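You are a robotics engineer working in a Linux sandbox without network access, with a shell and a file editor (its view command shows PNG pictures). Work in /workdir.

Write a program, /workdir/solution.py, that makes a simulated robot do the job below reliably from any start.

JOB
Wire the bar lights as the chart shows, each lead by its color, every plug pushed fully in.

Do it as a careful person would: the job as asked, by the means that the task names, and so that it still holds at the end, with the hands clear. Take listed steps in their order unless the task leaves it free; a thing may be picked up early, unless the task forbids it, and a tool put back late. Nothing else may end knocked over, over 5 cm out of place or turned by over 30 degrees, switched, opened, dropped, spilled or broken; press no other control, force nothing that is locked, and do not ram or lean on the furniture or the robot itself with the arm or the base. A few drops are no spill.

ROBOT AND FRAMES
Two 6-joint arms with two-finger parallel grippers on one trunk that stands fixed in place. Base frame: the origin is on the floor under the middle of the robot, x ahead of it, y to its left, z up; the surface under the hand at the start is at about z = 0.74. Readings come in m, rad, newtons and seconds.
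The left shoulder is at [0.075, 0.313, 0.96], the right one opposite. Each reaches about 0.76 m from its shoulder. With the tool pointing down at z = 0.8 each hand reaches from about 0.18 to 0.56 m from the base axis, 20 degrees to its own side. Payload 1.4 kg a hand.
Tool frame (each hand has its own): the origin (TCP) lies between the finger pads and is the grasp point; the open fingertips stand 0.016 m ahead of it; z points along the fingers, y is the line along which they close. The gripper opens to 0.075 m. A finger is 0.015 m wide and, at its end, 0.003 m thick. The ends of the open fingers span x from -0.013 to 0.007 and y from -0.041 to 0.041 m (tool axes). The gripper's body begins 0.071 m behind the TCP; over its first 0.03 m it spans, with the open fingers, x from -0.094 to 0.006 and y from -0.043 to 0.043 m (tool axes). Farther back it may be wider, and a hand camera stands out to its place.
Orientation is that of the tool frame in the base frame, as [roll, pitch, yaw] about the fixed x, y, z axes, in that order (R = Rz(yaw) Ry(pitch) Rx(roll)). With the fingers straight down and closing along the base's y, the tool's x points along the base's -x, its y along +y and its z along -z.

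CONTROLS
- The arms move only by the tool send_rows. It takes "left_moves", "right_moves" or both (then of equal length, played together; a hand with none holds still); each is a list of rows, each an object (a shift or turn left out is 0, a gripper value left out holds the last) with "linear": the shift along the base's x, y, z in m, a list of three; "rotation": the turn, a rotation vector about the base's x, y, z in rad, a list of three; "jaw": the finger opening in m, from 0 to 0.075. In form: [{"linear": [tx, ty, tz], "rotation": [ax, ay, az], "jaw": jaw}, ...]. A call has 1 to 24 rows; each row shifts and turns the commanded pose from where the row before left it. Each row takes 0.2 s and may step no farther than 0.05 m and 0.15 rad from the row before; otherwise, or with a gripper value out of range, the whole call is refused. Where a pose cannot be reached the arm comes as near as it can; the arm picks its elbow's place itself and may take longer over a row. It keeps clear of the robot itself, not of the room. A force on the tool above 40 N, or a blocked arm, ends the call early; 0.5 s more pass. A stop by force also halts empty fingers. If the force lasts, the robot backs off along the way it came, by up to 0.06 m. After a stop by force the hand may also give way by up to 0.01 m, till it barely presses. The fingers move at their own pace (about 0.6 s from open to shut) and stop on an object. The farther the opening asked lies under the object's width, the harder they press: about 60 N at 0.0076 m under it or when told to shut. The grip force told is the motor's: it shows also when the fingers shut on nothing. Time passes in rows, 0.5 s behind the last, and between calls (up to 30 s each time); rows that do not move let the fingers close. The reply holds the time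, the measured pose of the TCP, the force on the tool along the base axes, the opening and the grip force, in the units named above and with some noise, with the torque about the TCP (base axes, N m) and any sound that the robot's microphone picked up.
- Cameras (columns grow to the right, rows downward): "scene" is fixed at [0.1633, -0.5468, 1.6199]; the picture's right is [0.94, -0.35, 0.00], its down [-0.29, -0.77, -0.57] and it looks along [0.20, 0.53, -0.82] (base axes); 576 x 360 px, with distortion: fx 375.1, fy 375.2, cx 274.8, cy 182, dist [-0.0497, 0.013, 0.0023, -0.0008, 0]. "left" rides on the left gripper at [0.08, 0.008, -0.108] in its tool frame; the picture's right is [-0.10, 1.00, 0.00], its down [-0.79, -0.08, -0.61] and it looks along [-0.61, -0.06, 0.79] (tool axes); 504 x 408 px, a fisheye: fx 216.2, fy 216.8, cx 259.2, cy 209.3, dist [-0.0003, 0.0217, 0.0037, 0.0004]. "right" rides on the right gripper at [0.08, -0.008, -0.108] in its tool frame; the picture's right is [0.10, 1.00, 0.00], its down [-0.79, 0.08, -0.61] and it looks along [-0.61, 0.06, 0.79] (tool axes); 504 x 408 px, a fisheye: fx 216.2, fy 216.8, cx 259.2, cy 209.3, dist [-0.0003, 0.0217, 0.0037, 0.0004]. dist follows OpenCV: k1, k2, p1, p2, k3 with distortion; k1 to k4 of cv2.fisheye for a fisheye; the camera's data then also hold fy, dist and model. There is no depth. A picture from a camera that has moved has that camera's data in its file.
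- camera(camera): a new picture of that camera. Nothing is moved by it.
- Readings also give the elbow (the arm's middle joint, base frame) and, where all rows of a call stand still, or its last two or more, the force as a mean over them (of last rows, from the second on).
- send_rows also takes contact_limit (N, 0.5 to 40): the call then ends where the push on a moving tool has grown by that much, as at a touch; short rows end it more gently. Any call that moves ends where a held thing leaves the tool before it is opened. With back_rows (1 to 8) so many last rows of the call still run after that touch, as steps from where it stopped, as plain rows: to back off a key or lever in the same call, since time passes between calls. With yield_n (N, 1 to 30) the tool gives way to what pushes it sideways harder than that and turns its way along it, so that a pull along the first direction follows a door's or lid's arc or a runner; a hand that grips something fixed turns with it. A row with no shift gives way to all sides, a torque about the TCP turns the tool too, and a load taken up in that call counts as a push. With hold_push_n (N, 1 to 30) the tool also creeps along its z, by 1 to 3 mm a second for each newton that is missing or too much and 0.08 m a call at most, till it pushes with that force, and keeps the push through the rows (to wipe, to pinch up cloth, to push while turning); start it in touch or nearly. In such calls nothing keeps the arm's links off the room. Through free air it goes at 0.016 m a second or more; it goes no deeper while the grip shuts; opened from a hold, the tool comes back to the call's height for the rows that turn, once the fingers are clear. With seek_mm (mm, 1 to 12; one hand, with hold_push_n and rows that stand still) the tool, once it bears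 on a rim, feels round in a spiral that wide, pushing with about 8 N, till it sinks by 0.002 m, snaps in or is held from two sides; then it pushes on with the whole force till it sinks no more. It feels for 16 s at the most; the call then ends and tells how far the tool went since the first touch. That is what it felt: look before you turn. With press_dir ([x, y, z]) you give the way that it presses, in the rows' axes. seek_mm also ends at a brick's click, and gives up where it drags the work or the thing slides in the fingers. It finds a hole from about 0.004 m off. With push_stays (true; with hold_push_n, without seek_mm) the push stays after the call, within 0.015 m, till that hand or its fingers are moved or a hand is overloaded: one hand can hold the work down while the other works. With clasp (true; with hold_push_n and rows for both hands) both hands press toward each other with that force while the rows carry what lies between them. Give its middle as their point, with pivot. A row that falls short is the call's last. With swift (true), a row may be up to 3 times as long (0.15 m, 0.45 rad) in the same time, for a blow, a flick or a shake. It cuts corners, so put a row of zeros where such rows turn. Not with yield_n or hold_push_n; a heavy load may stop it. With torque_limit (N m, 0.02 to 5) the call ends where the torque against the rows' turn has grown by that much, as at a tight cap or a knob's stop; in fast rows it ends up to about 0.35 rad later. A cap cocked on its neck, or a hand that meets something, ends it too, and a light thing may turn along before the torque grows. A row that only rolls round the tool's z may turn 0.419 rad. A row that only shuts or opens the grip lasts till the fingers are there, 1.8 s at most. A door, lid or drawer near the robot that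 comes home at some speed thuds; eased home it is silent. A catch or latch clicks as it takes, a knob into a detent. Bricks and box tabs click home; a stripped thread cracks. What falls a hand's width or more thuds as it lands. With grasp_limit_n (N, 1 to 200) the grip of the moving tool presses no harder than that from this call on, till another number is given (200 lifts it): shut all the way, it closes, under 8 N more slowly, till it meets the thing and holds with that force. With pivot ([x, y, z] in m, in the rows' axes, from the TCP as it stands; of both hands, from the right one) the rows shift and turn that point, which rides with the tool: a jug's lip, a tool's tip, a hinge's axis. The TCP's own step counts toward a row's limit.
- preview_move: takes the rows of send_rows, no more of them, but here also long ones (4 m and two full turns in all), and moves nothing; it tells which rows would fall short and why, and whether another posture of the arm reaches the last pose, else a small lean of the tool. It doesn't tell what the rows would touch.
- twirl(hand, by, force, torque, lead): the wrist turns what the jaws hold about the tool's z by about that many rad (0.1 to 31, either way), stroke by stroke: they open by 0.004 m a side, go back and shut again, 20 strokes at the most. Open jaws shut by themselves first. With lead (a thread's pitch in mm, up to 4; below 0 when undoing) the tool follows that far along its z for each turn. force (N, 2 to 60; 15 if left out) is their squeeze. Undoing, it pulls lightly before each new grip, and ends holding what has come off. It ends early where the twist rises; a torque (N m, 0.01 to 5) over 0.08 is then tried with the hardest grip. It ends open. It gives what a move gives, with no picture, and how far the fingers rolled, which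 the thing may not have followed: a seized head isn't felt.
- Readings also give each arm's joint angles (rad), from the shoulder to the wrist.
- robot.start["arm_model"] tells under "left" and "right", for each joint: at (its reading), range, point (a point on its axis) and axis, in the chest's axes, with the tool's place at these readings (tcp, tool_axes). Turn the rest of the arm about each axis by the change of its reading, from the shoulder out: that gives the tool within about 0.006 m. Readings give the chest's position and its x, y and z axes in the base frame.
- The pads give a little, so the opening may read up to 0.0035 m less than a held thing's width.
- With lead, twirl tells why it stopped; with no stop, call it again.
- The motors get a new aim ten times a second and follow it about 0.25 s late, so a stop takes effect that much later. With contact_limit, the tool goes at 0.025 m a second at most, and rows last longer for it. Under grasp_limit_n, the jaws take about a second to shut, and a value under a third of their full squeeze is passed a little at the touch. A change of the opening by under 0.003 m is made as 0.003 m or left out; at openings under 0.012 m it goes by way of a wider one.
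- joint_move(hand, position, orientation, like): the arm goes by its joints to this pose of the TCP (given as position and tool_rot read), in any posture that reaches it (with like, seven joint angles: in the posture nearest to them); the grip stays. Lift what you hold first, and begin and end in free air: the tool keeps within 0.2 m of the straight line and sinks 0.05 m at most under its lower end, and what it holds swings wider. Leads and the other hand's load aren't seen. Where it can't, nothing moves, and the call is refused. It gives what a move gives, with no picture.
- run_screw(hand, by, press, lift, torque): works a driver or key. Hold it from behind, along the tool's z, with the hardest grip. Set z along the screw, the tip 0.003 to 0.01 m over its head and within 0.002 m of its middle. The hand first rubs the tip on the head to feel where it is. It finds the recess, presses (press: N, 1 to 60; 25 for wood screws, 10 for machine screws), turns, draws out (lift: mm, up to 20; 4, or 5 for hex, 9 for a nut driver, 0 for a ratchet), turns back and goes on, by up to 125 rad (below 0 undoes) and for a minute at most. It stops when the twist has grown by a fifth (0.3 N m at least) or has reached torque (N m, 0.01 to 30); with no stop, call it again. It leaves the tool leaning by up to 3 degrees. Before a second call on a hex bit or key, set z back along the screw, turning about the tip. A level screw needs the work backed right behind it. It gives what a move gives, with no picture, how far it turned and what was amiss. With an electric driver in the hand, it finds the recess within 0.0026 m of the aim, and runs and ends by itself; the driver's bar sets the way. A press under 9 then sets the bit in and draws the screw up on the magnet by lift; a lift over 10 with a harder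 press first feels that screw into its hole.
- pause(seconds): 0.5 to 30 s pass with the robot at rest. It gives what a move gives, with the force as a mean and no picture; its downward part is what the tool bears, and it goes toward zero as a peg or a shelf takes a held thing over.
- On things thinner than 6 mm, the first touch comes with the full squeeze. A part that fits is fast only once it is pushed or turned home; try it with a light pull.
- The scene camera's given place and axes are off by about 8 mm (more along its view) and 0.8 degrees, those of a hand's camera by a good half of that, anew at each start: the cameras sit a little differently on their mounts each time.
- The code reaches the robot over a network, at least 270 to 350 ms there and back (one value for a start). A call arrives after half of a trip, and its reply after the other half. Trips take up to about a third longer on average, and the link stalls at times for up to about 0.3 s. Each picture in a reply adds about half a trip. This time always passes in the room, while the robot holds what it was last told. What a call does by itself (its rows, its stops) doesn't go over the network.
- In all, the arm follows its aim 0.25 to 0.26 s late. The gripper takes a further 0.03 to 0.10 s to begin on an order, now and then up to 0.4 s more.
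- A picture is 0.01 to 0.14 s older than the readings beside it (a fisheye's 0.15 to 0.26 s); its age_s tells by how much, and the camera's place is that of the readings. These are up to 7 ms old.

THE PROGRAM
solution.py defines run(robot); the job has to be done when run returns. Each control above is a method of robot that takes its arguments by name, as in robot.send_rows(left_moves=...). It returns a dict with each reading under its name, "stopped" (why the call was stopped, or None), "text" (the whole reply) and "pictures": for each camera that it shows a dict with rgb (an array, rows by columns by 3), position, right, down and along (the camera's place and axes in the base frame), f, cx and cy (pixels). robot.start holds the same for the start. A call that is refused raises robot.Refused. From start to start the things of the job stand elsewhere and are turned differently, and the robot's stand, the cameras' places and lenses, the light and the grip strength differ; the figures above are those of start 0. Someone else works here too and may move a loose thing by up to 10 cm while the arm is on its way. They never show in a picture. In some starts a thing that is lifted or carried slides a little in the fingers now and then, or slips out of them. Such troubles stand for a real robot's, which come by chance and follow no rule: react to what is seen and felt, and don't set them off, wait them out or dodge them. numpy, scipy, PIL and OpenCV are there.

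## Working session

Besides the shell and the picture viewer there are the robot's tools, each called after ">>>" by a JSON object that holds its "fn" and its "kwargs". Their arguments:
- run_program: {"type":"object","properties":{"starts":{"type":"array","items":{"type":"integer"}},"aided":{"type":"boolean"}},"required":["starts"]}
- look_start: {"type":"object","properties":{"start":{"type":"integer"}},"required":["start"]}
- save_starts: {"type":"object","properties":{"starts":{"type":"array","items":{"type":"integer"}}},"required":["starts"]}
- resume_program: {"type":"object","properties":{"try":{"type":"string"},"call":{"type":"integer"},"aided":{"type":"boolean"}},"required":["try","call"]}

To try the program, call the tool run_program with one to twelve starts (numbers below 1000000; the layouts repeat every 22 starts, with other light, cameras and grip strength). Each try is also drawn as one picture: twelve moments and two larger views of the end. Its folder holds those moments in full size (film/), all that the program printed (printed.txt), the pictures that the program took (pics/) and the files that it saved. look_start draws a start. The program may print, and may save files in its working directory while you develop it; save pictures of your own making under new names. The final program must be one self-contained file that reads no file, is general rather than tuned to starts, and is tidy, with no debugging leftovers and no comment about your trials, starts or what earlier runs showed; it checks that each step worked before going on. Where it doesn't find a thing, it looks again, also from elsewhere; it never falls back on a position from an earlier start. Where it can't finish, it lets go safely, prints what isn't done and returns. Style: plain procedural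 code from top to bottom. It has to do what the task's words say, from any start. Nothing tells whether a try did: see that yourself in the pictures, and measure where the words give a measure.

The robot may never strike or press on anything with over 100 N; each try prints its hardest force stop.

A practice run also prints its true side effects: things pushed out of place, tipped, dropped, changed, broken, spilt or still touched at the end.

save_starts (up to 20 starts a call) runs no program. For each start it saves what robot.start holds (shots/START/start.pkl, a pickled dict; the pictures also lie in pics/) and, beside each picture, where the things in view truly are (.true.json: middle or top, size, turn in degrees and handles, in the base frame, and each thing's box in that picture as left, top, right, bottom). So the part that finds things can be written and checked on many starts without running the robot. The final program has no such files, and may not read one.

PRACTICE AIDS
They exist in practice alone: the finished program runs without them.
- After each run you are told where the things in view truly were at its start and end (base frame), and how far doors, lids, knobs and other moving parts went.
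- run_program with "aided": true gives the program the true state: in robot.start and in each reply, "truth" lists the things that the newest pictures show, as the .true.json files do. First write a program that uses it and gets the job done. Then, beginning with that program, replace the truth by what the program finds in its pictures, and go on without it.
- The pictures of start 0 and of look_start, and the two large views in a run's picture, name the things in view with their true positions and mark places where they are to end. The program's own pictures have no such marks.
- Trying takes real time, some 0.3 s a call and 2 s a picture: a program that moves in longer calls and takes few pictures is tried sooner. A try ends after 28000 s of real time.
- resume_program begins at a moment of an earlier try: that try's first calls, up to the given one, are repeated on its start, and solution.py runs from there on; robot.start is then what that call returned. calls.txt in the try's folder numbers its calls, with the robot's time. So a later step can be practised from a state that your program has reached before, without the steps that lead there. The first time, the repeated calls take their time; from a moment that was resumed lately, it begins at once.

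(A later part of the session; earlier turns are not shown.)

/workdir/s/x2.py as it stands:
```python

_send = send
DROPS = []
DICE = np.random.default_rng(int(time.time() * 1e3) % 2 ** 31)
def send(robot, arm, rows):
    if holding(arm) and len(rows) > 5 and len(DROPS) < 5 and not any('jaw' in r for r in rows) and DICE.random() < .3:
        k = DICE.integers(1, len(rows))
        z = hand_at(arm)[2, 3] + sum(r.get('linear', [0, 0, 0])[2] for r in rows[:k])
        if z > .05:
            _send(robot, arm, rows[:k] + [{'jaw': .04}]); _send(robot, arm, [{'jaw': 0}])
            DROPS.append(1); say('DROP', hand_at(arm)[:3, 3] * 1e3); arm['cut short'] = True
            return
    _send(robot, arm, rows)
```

```bash
cd /workdir/s; ls; cat b.sh; cat ed.py; wc p*.py dev.py x2.py; cat p0_head.py p1_bar.py
```

```text
P19.pkl
V.pkl
b.sh
ba.py
ba2.py
bad.txt
dev.py
e1.py
e2.py
e3.py
e4.py
e5.py
e6.py
e7.py
e8.py
ed.py
inhand.pkl
lay.pkl
lib.py
old
p0_head.py
p1_bar.py
p2_arm.py
p3_look.py
p4_plugs.py
p5_grip.py
p6_insert.py
p9_main.py
t.py
t1.py
t10.py
t11.py
t12.py
t13.py
t14.py
t15.py
t16.py
t17.py
t2.py
t20.py
t21.py
t22.py
t23.py
t24.py
t25.py
t26.py
t27.py
t28.py
t29.py
t3.py
t30.py
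t31.py
t32.py
t33.py
t34.py
t35.py
t36.py
t37.py
t4.py
t5.py
t6.py
t7.py
t8.py
t9.py
views.pkl
x.pkl
x1.py
x2.py
#!/bin/bash
cd /workdir/s; cat p[0-9]_*.py dev.py > lib.py; cat lib.py "$@" > ../solution.py; cd ..; python3 -c "import solution"
import re
def sub(f,a,b,n=1):
    s=open(f).read(); assert s.count(a)>=1,(f,a); open(f,'w').write(s.replace(a,b) if n==0 else s.replace(a,b,n))
def cut(f,name,new):
    s=open(f).read(); i=s.index('def %s('%name); j=re.search(r'\n\n\n|\Z',s[i:]).start()+i
    open(f,'w').write(s[:i]+new.strip('\n')+s[j:])
   93   410  2765 p0_head.py
  179  1391  9341 p1_bar.py
  286  1781 13403 p2_arm.py
  118   752  5839 p3_look.py
  176  1338  9803 p4_plugs.py
  299  2049 15308 p5_grip.py
  199  1409 10375 p6_insert.py
  120   822  6258 p9_main.py
   33   227  1930 dev.py
   13    87   611 x2.py
 1516 10266 75633 total
"""Wires the bar lights as the chart shows.

Everything is planned in the bar's frame: the origin lies on the table under the middle of the
socket faces, x points into the sockets, y to the left and z up. Poses are 4 x 4 matrices.
"""
from itertools import product

import cv2
import numpy as np
from scipy.ndimage import gaussian_filter1d
from scipy.optimize import least_squares, linear_sum_assignment
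from scipy.signal import argrelmax
from scipy.spatial.transform import Rotation

MM = 0.001
X, Y, Z = np.eye(3)
RNG = np.random.default_rng(0)


# ---------------------------------------------------------------- poses and lenses

def turn(w):
    angle = np.linalg.norm(w)
    if angle < 1e-12:
        return np.eye(3)
    x, y, z = w / angle
    K = np.array([[0, -z, y], [z, 0, -x], [-y, x, 0]])
    return np.eye(3) + np.sin(angle) * K + (1 - np.cos(angle)) * K @ K


def frame(position, axes=np.eye(3)):
    T = np.eye(4)
    T[:3, :3], T[:3, 3] = axes, position
    return T


def nudge(T, step):
    return frame(T[:3, 3] + step[:3], turn(np.asarray(step[3:6])) @ T[:3, :3])


def shifted(T, shift):
    return frame(T[:3, 3] + shift, T[:3, :3])


def gap(A, B):
    """The shift and turn that take pose B to pose A."""
    return np.r_[A[:3, 3] - B[:3, 3], Rotation.from_matrix(A[:3, :3] @ B[:3, :3].T).as_rotvec()]


def place(T, points):
    return points @ T[:3, :3].T + T[:3, 3]


def heading(yaw, pitch=0, roll=0):
    """Axes whose x is turned left by yaw and raised by pitch (degrees)."""
    return Rotation.from_euler('xyz', [roll, -pitch, yaw], degrees=True).as_matrix()


def yaw_of(T):
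    return np.arctan2(T[1, 0], T[0, 0])


def hand_pose(position, yaw=0, pitch=0, roll=0):
    """A tool pose: at pitch 0 the fingers point down, with more they swing toward the heading."""
    return frame(position, heading(yaw, pitch, roll) @ np.diag([-1., 1, -1]))


def upright(axes):
    U, _, V = np.linalg.svd(np.array(axes).T)
    return U @ V


def project(lens, eye, points):
    Q = (points - eye[:3, 3]) @ eye[:3, :3]
    r = np.hypot(Q[..., 0], Q[..., 1]) + 1e-12
    t = np.arctan2(r, Q[..., 2])
    k, t2 = lens['dist'], t * t
    scale = t * (1 + t2 * (k[0] + t2 * (k[1] + t2 * (k[2] + t2 * k[3])))) / r
    return Q[..., :2] * scale[..., None] * [lens['f'], lens['fy']] + [lens['cx'], lens['cy']]


def in_view(lens, uv):
    rows, columns = lens['rgb'].shape[:2]
    u, v = uv[..., 0], uv[..., 1]
    inside = (u > 3) & (u < columns - 4) & (v > 3) & (v < rows - 4)
    return inside & (np.hypot(u - lens['cx'], v - lens['cy']) < 1.11 * lens['f'])


def sample(image, uv, how=cv2.INTER_LINEAR):
    flat = np.float32(uv).reshape(-1, uv.shape[-2], 2)
    return cv2.remap(image, flat, None, how).reshape(uv.shape[:-1] + image.shape[2:])


# ---------------------------------------------------------------- the bar

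# The sockets from left to right: unit, label, y.
SOCKETS = {'driver OUT': .2549, 'dimmer IN': .1777, 'dimmer OUT': .1376, 'splitter IN': .0754, 'splitter A': .0393,
           'splitter B': .0032, 'splitter C': -.033, 'amber IN': -.1061, 'white IN': -.1864, 'blue IN': -.2665}
HOLE_HEIGHT = .025
# The units' middles and half widths, then the units and their board as boxes.
UNITS = [(.255, .035), (.1577, .04), (.0212, .075), (-.1061, .029), (-.1864, .029), (-.2665, .029)]
BAR = np.array([([.001, y - w, 0], [.057, y + w, .048]) for y, w in UNITS] + [([-.004, -.31, 0], [.062, .31, .009])])
CHART_FOOT, CHART_LEAN = .183, .67           # the chart's sheet stands behind the bar and leans back
CHART_SCALE, CHART_ROW = .66, .135           # it draws the sockets to this scale, and their plugs at this height
SEATED = {}                                  # socket: the colour of the plug that is in it


def arc(u, v, ru, rv, start, end):
    t = np.radians(np.linspace(start, end, 17))
    return list(zip(u + ru * np.cos(t), v + rv * np.sin(t)))


LETTERS = {
    'IN': [[(-5.6, -4.2), (-5.6, 4.2)], [(-1.6, -4.2), (-1.6, 4.2), (5.4, -4.2), (5.4, 4.2)]],
    'OUT': [arc(-9.3, 0, 4, 4.3, 0, 360), [(-2, 4.2)] + arc(1.1, -1.3, 3.1, 3, 180, 360) + [(4.2, 4.2)],
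            [(7.3, 4.2), (13.6, 4.2)], [(10.4, 4.2), (10.4, -4.2)]],
    'A': [[(-3.7, -4.2), (0, 4.3), (3.7, -4.2)], [(-2.5, -1.9), (2.5, -1.9)]],
    'B': [[(-3.2, .2)] + arc(1, 2.2, 2.1, 2, -90, 90) + [(-3.2, 4.2), (-3.2, -4.2)] + arc(1.2, -2, 2.3, 2.2, -90, 90)],
    'C': [arc(.1, 0, 3.9, 4.3, 40, 320)]}


def drawn(width, height, strokes, pen):
    """A pattern with 2 px to the mm, from strokes given in mm about its middle."""
    image = np.zeros((height * 8, width * 8), np.uint8)
    for stroke in strokes:
        line = np.int32([((u + width / 2) * 8, (height / 2 - v) * 8) for u, v in stroke])
        cv2.polylines(image, [line], False, 255, int(pen * 8))
    return cv2.resize(np.float32(image) / 255, (width * 2, height * 2), interpolation=cv2.INTER_AREA)


def bar_marks():
    """What can be matched on the bar: kind, middle, the pattern's up direction and the pattern."""
    marks = []
    dot = [[(0, 0), (0, 0)]]
    ring = drawn(14, 14, [arc(0, 0, 3.6, 3.6, 0, 360)], 1.3) - .3 * drawn(14, 14, dot, 5.5)
    step = drawn(16, 10, [[(-20, -10), (20, -10)]], 20)
    for name, y in SOCKETS.items():
        unit, label = name.split()
        pale = unit in ('driver', 'dimmer')
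        letters = drawn({'IN': 22, 'OUT': 34}.get(label, 18), 15, LETTERS[label], 2)
        marks.append(('label', [.0007, y, .0397 if pale else .04], Z, -letters if pale else letters))
        marks.append(('hole', [0, y, HOLE_HEIGHT], Z, ring if unit == 'splitter' else -drawn(14, 14, dot, 6)))
        if not pale:
            marks.append(('edge', [.001, y, .011], Z, step[2:-2]))
        if unit == 'splitter':
            marks.append(('edge', [.0573, y, .0472], X, -step))
    marks += [('edge', [-.0036, y, .0003], Z, step[1:-1]) for y in np.arange(-.29, .3, .029)]
    marks.append(('text', [.0302, .021, .049], X, drawn(104, 24, [[(-40, 0), (40, 0)]], 9)))
    marks += [('lamp', [.0298, UNITS[i][0], .0538], X, sign * drawn(58, 58, dot, 46)) for i, sign in ((3, 1), (5, -1))]
    return [(kind, np.array(middle), up, pattern) for kind, middle, up, pattern in marks]


def bar_swatches():
    """Points on and before the bar, with their rough brightness and warmth."""
    rows = []
    for y in np.arange(-.33, .331, .01):
        rows.append((-.02, y, 0, .85, 0))
        if abs(y) < .305:
            rows.append((-.008, y, .004, .4, .1))
        for i, (low, high) in enumerate(BAR[:6]):
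            if low[1] + .003 < y < high[1] - .003:
                rows += [(0, y, z, (.55, .75, .15, .3, .3, .3)[i], 0) for z in (.014, .028)]
                for x in (.008, .02, .034, .046):
                    if i > 2 and np.hypot(x - .027, y - (low[1] + high[1]) / 2) < .022:
                        rows.append((x, y, .052) + ((.6, .6), (.85, 0), (.55, -.5))[i - 3])
                    else:
                        rows.append((x, y, .048, (.6, .85, .2, .45, .45, .45)[i], 0))
    return np.array(rows)


MARKS = bar_marks()
SWATCHES = bar_swatches()
TRUST = {'label': 1, 'hole': .8, 'edge': .4, 'text': .4, 'lamp': .25}


def behind_bar(eye, points, grow=-MM):
    """Which points the bar hides from this camera."""
    ray = (points - eye[:3, 3] + 1e-9)[..., None, :]
    a, b = (BAR[:, 0] - grow - eye[:3, 3]) / ray, (BAR[:, 1] + grow - eye[:3, 3]) / ray
    enter, leave = np.minimum(a, b).max(-1), np.maximum(a, b).min(-1)
    return ((enter < leave) & (enter > 0) & (enter < 1)).any(-1)


def likeness(picture, eyes, blur):
    """How much the picture looks like the bar, for each of these camera poses."""
    Q = np.einsum('knj,kji->kni', SWATCHES[:, :3] - eyes[:, None, :3, 3], eyes[:, :3, :3])
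    uv = project(picture, np.eye(4), Q)
    shown = sample(picture['free'], uv)
    count = shown.sum(1, keepdims=True) + 1
    total = 0
    for name, expected, weight in (('grey', SWATCHES[:, 3], 1), ('warm', SWATCHES[:, 4], .5)):
        found = sample(cv2.GaussianBlur(picture[name], (0, 0), blur), uv)
        a, b = [(v - (v * shown).sum(1, keepdims=True) / count) * shown for v in (found, expected)]
        total += weight * (a * b).sum(1) / np.sqrt((a * a).sum(1) * (b * b).sum(1) + 1)
    return total * np.sqrt(count[:, 0] / len(SWATCHES))


def rough_eye(picture, eye, doubt):
    """A random search about eye for the camera pose that explains the picture best."""
    spread = doubt * np.array([.02] * 3 + [.05] * 3)
    mean, cover = np.zeros(6), np.diag(spread ** 2)
    for count in [500] * 2 + [200] * 12:
        steps = RNG.multivariate_normal(mean, cover, count)
        score = likeness(picture, np.array([nudge(eye, s) for s in steps]), 1.5) - .004 * ((steps / spread) ** 2).sum(1)
        best = steps[np.argsort(-score)[:20]]
        mean, cover = best.mean(0), np.cov(best.T) + .25 * cover
    return nudge(eye, mean)


def peak(a, b, c):
    return .5 * (a - c) / min(a - 2 * b + c, -1e-9)


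def match_marks(picture, eye, reach):
    """Looks for each mark within reach px of its expected place. Gives kind, point, pixel, weights."""
    found = []
    for index, (kind, middle, up, pattern) in enumerate(MARKS):
        h, w = pattern.shape
        axes = np.array([-Y, up]) * MM
        probes = middle + np.array([[0, 0], [1, 0], [0, 1], [-w / 5, 0], [w / 5, 0], [0, -h / 5], [0, h / 5]]) @ axes
        uv = project(picture, eye, probes)
        view = eye[:3, 3] - middle
        if np.cross(-Y, up) @ view < .2 * np.linalg.norm(view) or sample(picture['free'], uv).min() < .5 \
                or behind_bar(eye, probes[[0, 3, 4]]).any():
            continue
        per_px = np.linalg.inv((uv[1:3] - uv[0]).T)
        grain = np.linalg.norm(per_px, axis=1)
        if kind in ('label', 'hole') and grain.max() > 4.2:
            continue
        edge = kind == 'edge'
        ru, rv = np.int32(np.clip(2 * reach * grain, 3, 50)) * [not edge, 1]
        u, v = np.meshgrid(np.arange(w + 2 * ru) - (w - 1) / 2 - ru, (h - 1) / 2 + rv - np.arange(h + 2 * rv))
        pixels = project(picture, eye, middle + np.dstack([u, v]) / 2 @ axes)
        patch = sample(picture['warm' if kind == 'lamp' else 'grey'], pixels, cv2.INTER_CUBIC)
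        soft = cv2.GaussianBlur(pattern, (0, 0), 1.6 * grain[0], sigmaY=1.6 * grain[1], borderType=cv2.BORDER_REPLICATE)
        score = cv2.matchTemplate(patch, soft, cv2.TM_CCOEFF_NORMED)
        i, j = np.unravel_index(score.argmax(), score.shape)
        if score[i, j] < (.8 if edge else .65) or i in (0, 2 * rv) or (not edge and j in (0, 2 * ru)):
            continue
        offset = np.array([0 if edge else j - ru + peak(*score[i, j - 1:j + 2]), rv - i - peak(*score[i - 1:i + 2, j])])
        weights = np.array([per_px[1] / grain[1], [0, 0]]) if edge else np.eye(2)
        found.append((kind, middle, project(picture, eye, middle + offset / 2 @ axes), weights * TRUST[kind], index))
    return found


def fit_eye(picture, guess, doubt, reaches):
    """The camera's pose from the bar's marks, with its information matrix; None where too few fit."""
    eye = guess
    for reach in reaches:
        found = match_marks(picture, eye, reach)
        if len(found) < 6:
            return None
        kinds, points, pixels, weights, index = map(np.array, zip(*found))

        def misfit(T):
            return np.einsum('nij,nj->ni', weights, project(picture, T, points) - pixels).ravel()

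        for _ in range(8):
            r = misfit(eye)
            slope = np.stack([(misfit(nudge(eye, e)) - r) / 1e-5 for e in np.eye(6) * 1e-5], 1)
            size = np.linalg.norm(r.reshape(-1, 2), axis=1)
            w = np.repeat(1 / (1 + (6 * size / reach) ** 2), 2) / .2 ** 2
            information = slope.T @ (w[:, None] * slope)
            pull = slope.T @ (w * r) + gap(eye, guess) / doubt ** 2
            eye = nudge(eye, -np.linalg.solve(information + np.diag(doubt ** -2.), pull))
    good = size < .7
    picture['found'] = [f for f, g in zip(found, good) if g]  #DEV
    if (kinds[good] == 'label').sum() < 3 or good.sum() < max(10, .7 * len(good)):
        return None
    return eye, information
```

```bash
cd /workdir/s; cat p2_arm.py p3_look.py
```

```text
# ---------------------------------------------------------------- the arms

JOINTS = [0, 1, 3, 4, 5, 6]                            # the third of the seven readings never moves
DRAG = np.array([3, 15, 7.5, 9, 7, 5]) * 1e-3          # how far friction keeps a joint behind its command
PLAY = np.array([2.7, .4, 0, .5, 1.1, .8]) * 1e-3      # how far backlash keeps it behind its reading
SAG = np.array([0, 26, -18, 79, 100, 0]) * 1e-3        # how far it bends unread, per m of the hand's lever
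ELBOW = .65                                            # with the elbow straighter, the readings cannot be trusted
STIFFNESS = np.array([80., 80, 80, 10, 10, 10])        # N m / rad
# What an arm learns of itself: joint offsets, its camera's mount, where the bar stands.
ERROR_SIZES = np.r_[[.009] * 3, [.06] * 3, .005, .005, .008, [.005] * 3, .2, .2, .02]
BAR_GUESS = np.array([.5, 0, .74])
ARMS = {}
HEARD = set()                                          # the snap of a plug going home, the pop of one coming out


def read_pose(reply, name):
    return frame(reply[name + '_position'], Rotation.from_euler('xyz', reply[name + '_tool_rot']).as_matrix())


def new_arm(start, name):
    model, chest, lens = start['arm_model'][name], np.array(start['chest position']), start['pictures'][name]
    axes, at = np.array(model['axis'])[JOINTS], np.array(model['at'])[JOINTS]
    eye = frame(lens['position'], upright([lens['right'], lens['down'], lens['along']]))
    return dict(name=name, side=1 if name == 'left' else -1, at=at, range=np.array(model['range'])[JOINTS].T,
                points=np.array(model['point'])[JOINTS] + chest, axes=axes / np.linalg.norm(axes, axis=1)[:, None],
                home=frame(chest + model['tcp'], upright(model['tool_axes'])), lens=lens,
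                mount=np.linalg.inv(read_pose(start, name)) @ eye, errors=np.zeros(15), views=[], tips=[],
                q=at, command=at, slack=np.zeros(6), jaw=start[name + '_grip_width'], force=np.zeros(3), parked=False)


def forward(arm, q):
    """The tool's pose in the base frame by the robot's own model, and its Jacobian."""
    R, t, axes, points = np.eye(3), np.zeros(3), [], []
    for axis, point, angle in zip(arm['axes'], arm['points'], q - arm['at']):
        axes.append(R @ axis)
        points.append(R @ point + t)
        R = R @ turn(axis * angle)
        t = points[-1] - R @ point
    T = frame(t, R) @ arm['home']
    return T, np.vstack([np.cross(axes, T[:3, 3] - points).T, np.transpose(axes)])


def inverse(arm, goal, q):
    scale = np.array([1, 1, 1, .2, .2, .2])
    for _ in range(30):
        T, J = forward(arm, q)
        error, J = gap(goal, T) * scale, J * scale[:, None]
        if np.linalg.norm(error) < 2e-5:
            break
        step = np.linalg.solve(J.T @ J + 1e-5 * np.eye(6), J.T @ error)
        before, q = q, np.clip(q + step * min(1, .5 / abs(step).max()), *(arm['range'] + [[-.15], [.15]]))
        if abs(q - before).max() < 1e-4:
            break
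    return q, np.linalg.norm(error)


def sag(T, J):
    """How far the hand's weight bends each joint."""
    lever = -.12 * T[:3, 2]
    return -SAG * (J[2] + J[3] * lever[1] - J[4] * lever[0])


def hand_at(arm, q=None, slack=None, errors=None):
    """Where the tool truly is, in the bar's frame."""
    q, slack, errors = [arm[k] if v is None else v for k, v in (('q', q), ('slack', slack), ('errors', errors))]
    T, J = forward(arm, q + errors[:6] - PLAY * slack)
    return shifted(nudge(T, J @ sag(T, J)), errors[12:15] - BAR_GUESS)


def mount_of(arm):
    return nudge(arm['mount'], arm['errors'][6:12])


def joints_for(arm, goal, seed=None, margin=.04):
    """The joint readings at which the tool truly is at goal; None where it is out of reach."""
    goal, offsets = shifted(goal, BAR_GUESS - arm['errors'][12:15]), arm['errors'][:6]
    if seed is None:
        away = goal[:3, 3] - .15 * goal[:3, 2] - arm['points'][0]
        seed = np.array([-np.arctan2(away[1], away[0]), .7, 1.4, .5, 1.57, 0])
    q, error = inverse(arm, goal, seed + offsets)
    q = q - offsets - sag(*forward(arm, q))
    if error < 3e-4 and min((q - arm['range'][0]).min(), (arm['range'][1] - q).min()) > margin:
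        return q


def reaches(arm, poses, margin=.06):
    q = None
    for pose in poses:
        q = joints_for(arm, pose, q, margin)
        if q is None or q[2] < ELBOW:
            return False
    return True


def calibrate(arm):
    def misfit(x):
        errors = x * ERROR_SIZES
        mount = nudge(arm['mount'], errors[6:12])
        views = [W @ gap(eye, hand_at(arm, q, slack, errors) @ mount) for q, slack, eye, W in arm['views']]
        tips = [(project(arm['lens'], mount, point) - uv) / [.4, 1] for point, uv in arm['tips']]
        return np.concatenate([x] + views + tips)

    arm['errors'] = least_squares(misfit, arm['errors'] / ERROR_SIZES, loss='soft_l1', f_scale=2.5, max_nfev=8).x * ERROR_SIZES


# ---------------------------------------------------------------- the gripper's shape and the room it needs

# Cuts through a finger along the tool's z: z, x of its slanted edge, thickness.
FINGER = np.array([(16, -5, 2), (8, -12.5, 3.2), (0, -20, 4.5), (-10, -29, 7), (-19, -37, 10.5), (-28, -45, 14),
                   (-35, -60, 17), (-42, -75, 20), (-55, -80, 23), (-71, -94, 23)]) * MM
HOUSING = np.array(list(product(np.linspace(-.094, .006, 5), np.linspace(-.05, .05, 5), (-.071, -.1)))
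                   + list(product((-.08, -.044, -.008), (-.035, .035), (-.14, -.18, -.22)))
                   + list(product((.03, .064, .096), (-.022, .022), (-.094, -.124))))
OPENING = .022                               # the fingers' gap while they are empty
OBSTACLES = np.concatenate([
    BAR, [([.008, y - .02, 0], [.048, y + .02, z]) for (y, _), z in zip(UNITS, (.05, .068, .05, .06, .06, .06))],
    [([-.2, .383, 0], [.6, 1, .072]), ([-.2, -1, 0], [.6, -.44, .03])]])


def finger_points(jaw, side):
    """One finger's corners and edges, cut by cut."""
    return np.array([[(x, side * (jaw / 2 + y), z) for x in np.linspace(front, .006, 5) for y in (0, thick)]
                     for z, front, thick in FINGER])


def gripper_points(jaw):
    return np.concatenate([finger_points(jaw, side).reshape(-1, 3) for side in (-1, 1)] + [HOUSING])


def seated_plugs():
    return [([-.04, SOCKETS[socket] - .007, .017], [0, SOCKETS[socket] + .007, .032]) for socket in SEATED]


def clearance(points):
    """How near the points come to the bar and its plugs, the chart's stand and the things at either side."""
    boxes = np.array(list(OBSTACLES) + seated_plugs())
    out = np.maximum(boxes[:, 0] - points[:, None], points[:, None] - boxes[:, 1])
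    x, y, z = points.T
    chart = np.max([(CHART_FOOT - .003 + CHART_LEAN * z - x) / np.hypot(1, CHART_LEAN), abs(y) - .213, z - .28], 0)
    return min(chart.min(), (np.linalg.norm(np.maximum(out, 0), axis=-1) + np.minimum(out.max(-1), 0)).min())


def headroom(hand, jaw):
    points = place(hand, gripper_points(jaw))
    return min(clearance(points), points[:, 2].min())


def unhidden(arm, jaw, rim):
    """1 where the hand's camera sees past its own gripper, keeping rim px off it."""
    lens, mount = arm['lens'], mount_of(arm)
    hidden = np.zeros(lens['rgb'].shape[:2], np.uint8)
    parts = [HOUSING[HOUSING[:, 0] < .01]]
    for side in (-1, 1):
        cuts = finger_points(jaw, side)
        parts += [np.r_[a, b] for a, b in zip(cuts, cuts[1:])]
    for part in parts:
        cv2.fillConvexPoly(hidden, cv2.convexHull(np.int32(16 * project(lens, mount, part))), 1, shift=4)
    hidden = cv2.dilate(hidden, np.ones((2 * rim + 1, 2 * rim + 1)))
    pixels = np.dstack(np.meshgrid(np.arange(hidden.shape[1]), np.arange(hidden.shape[0])))
    return np.float32(in_view(lens, pixels) & (hidden == 0))


# ---------------------------------------------------------------- moving

def send(robot, arm, rows):
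    """Plays the rows, and notes where the arm has got to and what was heard."""
    name = arm['name']
    try:
        reply = robot.send_rows(**{name + '_moves': rows})
    except robot.Refused:
        say('REFUSED')  #DEV
        arm['cut short'] = True
        return
    q = inverse(arm, read_pose(reply, name), np.array(reply[name + '_joint angles'])[JOINTS])[0]
    arm.update(slack=np.clip(arm['slack'] + (q - arm['q']) / .002, -1, 1), q=q, parked=False,
               jaw=reply[name + '_grip_width'], force=np.array(reply[name + '_contact_force']))
    arm['cut short'] = bool(reply['stopped']) or 'out of reach' in reply['text']
    HEARD.update(sound for sound in ('snap', 'pop') if sound in reply['text'])
    log_move(arm, reply)  #DEV


def rows_through(arm, path):
    poses = [forward(arm, q)[0] for q in path]
    return [dict(linear=list(s[:3]), rotation=list(s[3:])) for s in (gap(b, a) for a, b in zip(poses, poses[1:]))]


def command(robot, arm, path, pace=1., jaw=None):
    """Leads the commanded joints along path, easing in and out. False where the robot cut it short."""
    path = np.array([arm['command']] + list(path))
    fine = np.concatenate([np.linspace(a, b, 6, endpoint=False) for a, b in zip(path, path[1:])] + [path[-1:]])
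    poses = [forward(arm, q)[0] for q in fine]
    steps = np.array([gap(b, a) for a, b in zip(poses, poses[1:])])
    effort = np.maximum(np.linalg.norm(steps[:, :3], axis=1) / .04, np.linalg.norm(steps[:, 3:], axis=1) / .13)
    effort = np.r_[0, np.cumsum(effort + 1e-6)]
    count = int(effort[-1] / pace) + 2 + 3 * (effort[-1] > .5)
    speeds = np.minimum(np.minimum(np.arange(count) + 1, np.arange(count, 0, -1) - .5), 3)
    marks = np.r_[0, np.cumsum(speeds)] / speeds.sum() * effort[-1]
    rows = rows_through(arm, np.array([np.interp(marks, effort, joint) for joint in fine.T]).T)
    if jaw is not None:
        rows[0]['jaw'] = jaw
    for i in range(0, len(rows), 24):
        send(robot, arm, rows[i:i + 24])
        if arm['cut short']:
            arm['command'] = arm['q']
            return False
    arm['command'] = path[-1]
    return True


def drive(robot, arm, path, pace=1., jaw=None):
    """Moves through these joint readings in free air, leading each joint by its friction and backlash."""
    aims, last, aim = [], arm['q'] - PLAY * arm['slack'], arm['command']
    fine = abs(path[-1] - last).max() < .04
    for q in path:
        way = np.sign(q - last) * (abs(q - last) > .0012)
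        lead = DRAG * np.where(fine & (way * (aim - last) < 0), .6, 1)
        aims += [np.where(way == 0, aim, end + way * (lead + PLAY)) for end in (last, q)]
        aim, last = aims[-1], np.where(way == 0, last, q)
    done = command(robot, arm, aims, pace, jaw)
    arm['command'] = arm['q'] + np.clip(arm['command'] - arm['q'] + way * .1 * done, -DRAG, DRAG)
    return done


def glide(robot, arm, goals, pace=.5, jaw=None):
    """Moves the tool in straight lines through these poses."""
    path, pose = [arm['q']], hand_at(arm)
    for goal in goals:
        step = gap(goal, pose)
        count = int(max(np.linalg.norm(step[:3]) / .03, np.linalg.norm(step[3:]) / .2)) + 1
        for k in range(1, count + 1):
            path.append(joints_for(arm, nudge(pose, step * k / count), path[-1], 0))
            if path[-1] is None:
                return False
        pose = goal
    return drive(robot, arm, path[1:], pace, jaw)


def settle(robot, arm, goal, within, tries=4):
    for _ in range(tries):
        if np.linalg.norm(gap(goal, hand_at(arm)) * [1, 1, 1, .04, .04, .04]) > within:
            glide(robot, arm, [goal], .3)


def nearest(arm, goal, q, firmness=.1):
    """Joint readings that bring the tool to goal's place, turned as nearly like goal as the arm can."""
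    low, high = arm['range'] + [[.04], [-.04]]
    low[2] = min(ELBOW, max(low[2], q[2]))
    weights = np.array([1, 1, 1] + [firmness] * 3)
    return least_squares(lambda q: gap(goal, hand_at(arm, q)) * weights, np.clip(q, low + 1e-6, high - 1e-6),
                         bounds=(low, high), max_nfev=12).x


def travel(robot, arm, q, jaw=None, pace=1.):
    """Goes to the joint readings q, in an arc high enough to clear everything."""
    if q is None:
        return False
    other = ARMS['right' if arm['name'] == 'left' else 'left']
    if not other['parked'] and q is not arm.get('rest'):
        park(robot, other)
    shares = np.array([0, .03, .08, .18, .34, .5, .66, .82, .92, .97, 1])
    line = [arm['q'] + (q - arm['q']) * s for s in shares]
    wide = max(arm['jaw'], jaw or 0)
    ends = [(hand[:3, 3], headroom(hand, wide)) for hand in (hand_at(arm), hand_at(arm, q))]

    def clear(hand):
        return headroom(hand, wide) > min([.035] + [room - .002 + .3 * np.linalg.norm(hand[:3, 3] - spot) for spot, room in ends])

    for height in (0, .03, .06, .1, .15):
        lifts = height * np.sqrt(np.minimum(1, 5 * np.minimum(shares, 1 - shares)))
        path = [nearest(arm, shifted(hand_at(arm, p), lift * Z), p) if lift else p for p, lift in zip(line, lifts)]
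        if all(clear(hand_at(arm, p)) for p in path[1:-1]):
            break
    return drive(robot, arm, path[1:], pace, jaw)


def park(robot, arm):
    """Takes the hand up and out to its own side."""
    arm['rest'] = inverse(arm, hand_pose([.22, arm['side'] * .52, 1.02], arm['side'] * 30, 10), arm['at'])[0]
    travel(robot, arm, arm['rest'])
    arm['parked'] = True


def set_jaw(robot, arm, jaw):
    send(robot, arm, [{'jaw': jaw}, {}, {}])


# ---------------------------------------------------------------- looking

def look(robot, arm):
    """A picture from the hand's camera, taken with the arm at rest."""
    for _ in range(4):
        reply = robot.camera(camera=arm['name'])
        picture = dict(reply['pictures'][arm['name']])
        log_picture(arm, picture, reply)  #DEV
        if np.linalg.norm(picture['position'] - (forward(arm, arm['q'])[0] @ arm['mount'])[:3, 3]) < .0025:
            break
        say('DRIFT', arm['q'])  #DEV
        send(robot, arm, [{}] * 6)
    return prepared(arm, picture)


def prepared(arm, picture):
    rgb = np.float32(picture['rgb']) / 255
    picture.update(eye=hand_at(arm) @ mount_of(arm), free=unhidden(arm, arm['jaw'], 2 if arm['tips'] else 6), grey=rgb.mean(2),
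                   warm=(rgb[..., 0] - rgb[..., 2]) / (rgb[..., 0] + rgb[..., 2] + .1))
    return picture


def learn_from(arm, picture, eye):
    """Adds the bar as this picture shows it to what the arm knows of itself."""
    fit = fit_eye(picture, eye, np.array([.02] * 3 + [.06] * 3), (8, 4, 2.5))
    if fit:
        cover = 2 * np.linalg.inv(fit[1] + np.eye(6)) + np.diag([.0004] * 3 + [.002] * 3) ** 2
        arm['views'].append((arm['q'], arm['slack'], fit[0], np.linalg.cholesky(np.linalg.inv(cover)).T))
        say('view', gap(fit[0], picture['eye']) * [1e3, 1e3, 1e3, 57, 57, 57], len(picture['found']))  #DEV
        calibrate(arm)
        picture['eye'] = fit[0]
    return bool(fit)


def find_bar(arm, picture):
    shifts = np.array(list(product(np.arange(-.16, .161, .01), np.arange(-.26, .261, .015), [0])))
    score = likeness(picture, np.array([shifted(picture['eye'], s) for s in shifts]), 3)
    for _ in range(6):
        shift = shifts[score.argmax()]
        score[np.linalg.norm(shifts - shift, axis=1) < .04] = -9
        if learn_from(arm, picture, rough_eye(picture, shifted(picture['eye'], shift), 1)):
            return True
    return False


def finger_tip(grey, near):
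    """The pixel at which a finger's dark outline has grown 6 px wide."""
    u, v = np.int32(near)
    window = grey[v - 25:v + 35, u - 30:u + 31]
    dark, bright = np.percentile(window, [5, 70])
    cover = np.clip((bright - window) / (bright - dark), 0, 1)
    parts = cv2.connectedComponents(np.uint8(cover > .6))[1]
    finger = parts == np.bincount(parts[-1], cover[-1] > .6).argmax()
    cover = np.clip((cover - .1) / .8, 0, 1) * cv2.dilate(np.uint8(finger), np.ones((5, 5)))
    widths = cover.sum(1)
    i = max(1, np.argmax(widths > 6))
    column = np.average(np.arange(61), weights=cover[i - 1:i + 1].sum(0) + 1e-9)
    return np.array([u - 30 + column, v - 25 + np.interp(6, widths[i - 1:i + 1], [i - 1, i])])


# Poses from which the left hand sees the bar (mirrored for the right): x, y, z, yaw, pitch, roll.
STUDY_POSES = [(-.06, .2, .15, -10, 30, 10), (-.05, .24, .13, -45, 20, -10), (-.07, .04, .11, 25, 15, 10),
               (-.04, .08, .075, 0, 30, 0), (-.05, -.06, .1, -50, 35, -10), (-.02, .16, .2, -30, 15, 0),
               (-.08, .12, .14, -20, 5, 15), (-.04, .16, .08, 30, 40, -10), (0, .1, .12, -70, 15, 15),
               (0, .2, .11, 60, 20, -15), (-.04, -.16, .09, -45, 35, 0), (.02, -.04, .11, -30, 35, 0),
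               (-.06, .12, .1, 0, 20, 0), (-.06, .02, .12, -20, 25, 0)]


def study_bar(robot, arm):
    """Finds the bar, and learns from several views of it where the hand and its camera truly are."""
    side, greys = arm['side'], []
    for x, y in ((-.12, .12), (-.12, 0), (-.16, .24), (-.06, .1)):
        if travel(robot, arm, joints_for(arm, hand_pose([x, side * y, .18], 0, 20)), .075) and find_bar(arm, look(robot, arm)):
            break
    else:
        return False
    for x, y, z, yaw, pitch, roll in STUDY_POSES:
        hand = hand_pose([x, side * y, z], side * yaw, pitch, side * roll)
        if len(arm['views']) < 13 and reaches(arm, [hand], .04) and travel(robot, arm, joints_for(arm, hand)):
            picture = look(robot, arm)
            greys.append(picture['grey'])
            if len(arm['views']) < 4 or not learn_from(arm, picture, picture['eye']):
                learn_from(arm, picture, rough_eye(picture, picture['eye'], .5))
    if len(arm['views']) < 5:
        return False
    for tip in np.array([[.006, -.0393, .012], [.006, .0393, .012]]):
        arm['tips'].append((tip, finger_tip(np.max(greys, 0), project(arm['lens'], mount_of(arm), tip))))
    calibrate(arm)
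    say('errors', arm['errors'] * 1e3)  #DEV
    return True


def sharpness(lens, free, eye, points):
    """How well a camera at eye shows these points on the table, from 0 to 1."""
    view = eye[:3, 3] - points
    distance = np.linalg.norm(view, axis=-1)
    grain = distance / lens['f'] / np.sqrt(np.clip(view[..., 2] / distance, .01, 1))
    shown = (sample(free, project(lens, eye, points)) > .9) & ~behind_bar(eye, points)
    return shown * np.clip((.002 - grain) / .001, 0, 1)


def best_view(points, weights, busy=None):
    """The arm and joint readings from which the weighted points are seen best."""
    middle, options = np.average(points, 0, weights), []
    for arm in ARMS.values():
        free, mount = unhidden(arm, OPENING, 12), mount_of(arm)
        for _ in range(500):
            eye = middle * [1, 1, 0] + RNG.uniform([-.12, -.25, .16], [.04, .25, .28])
            hand = hand_pose([0, 0, 0], *RNG.uniform([-100, -10, -25], [100, 30, 25]))
            hand[:3, 3] = eye - (hand @ mount)[:3, 3]
            gain = sharpness(arm['lens'], free, hand @ mount, points) @ weights
            options.append((gain * (.85 if arm['parked'] else 1), arm, hand))
    for gain, arm, hand in sorted(options, key=lambda option: -option[0]):
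        if headroom(hand, .03) > .03 and reaches(arm, [hand]):
            return arm, joints_for(arm, hand)
    return options[0][1], None
```

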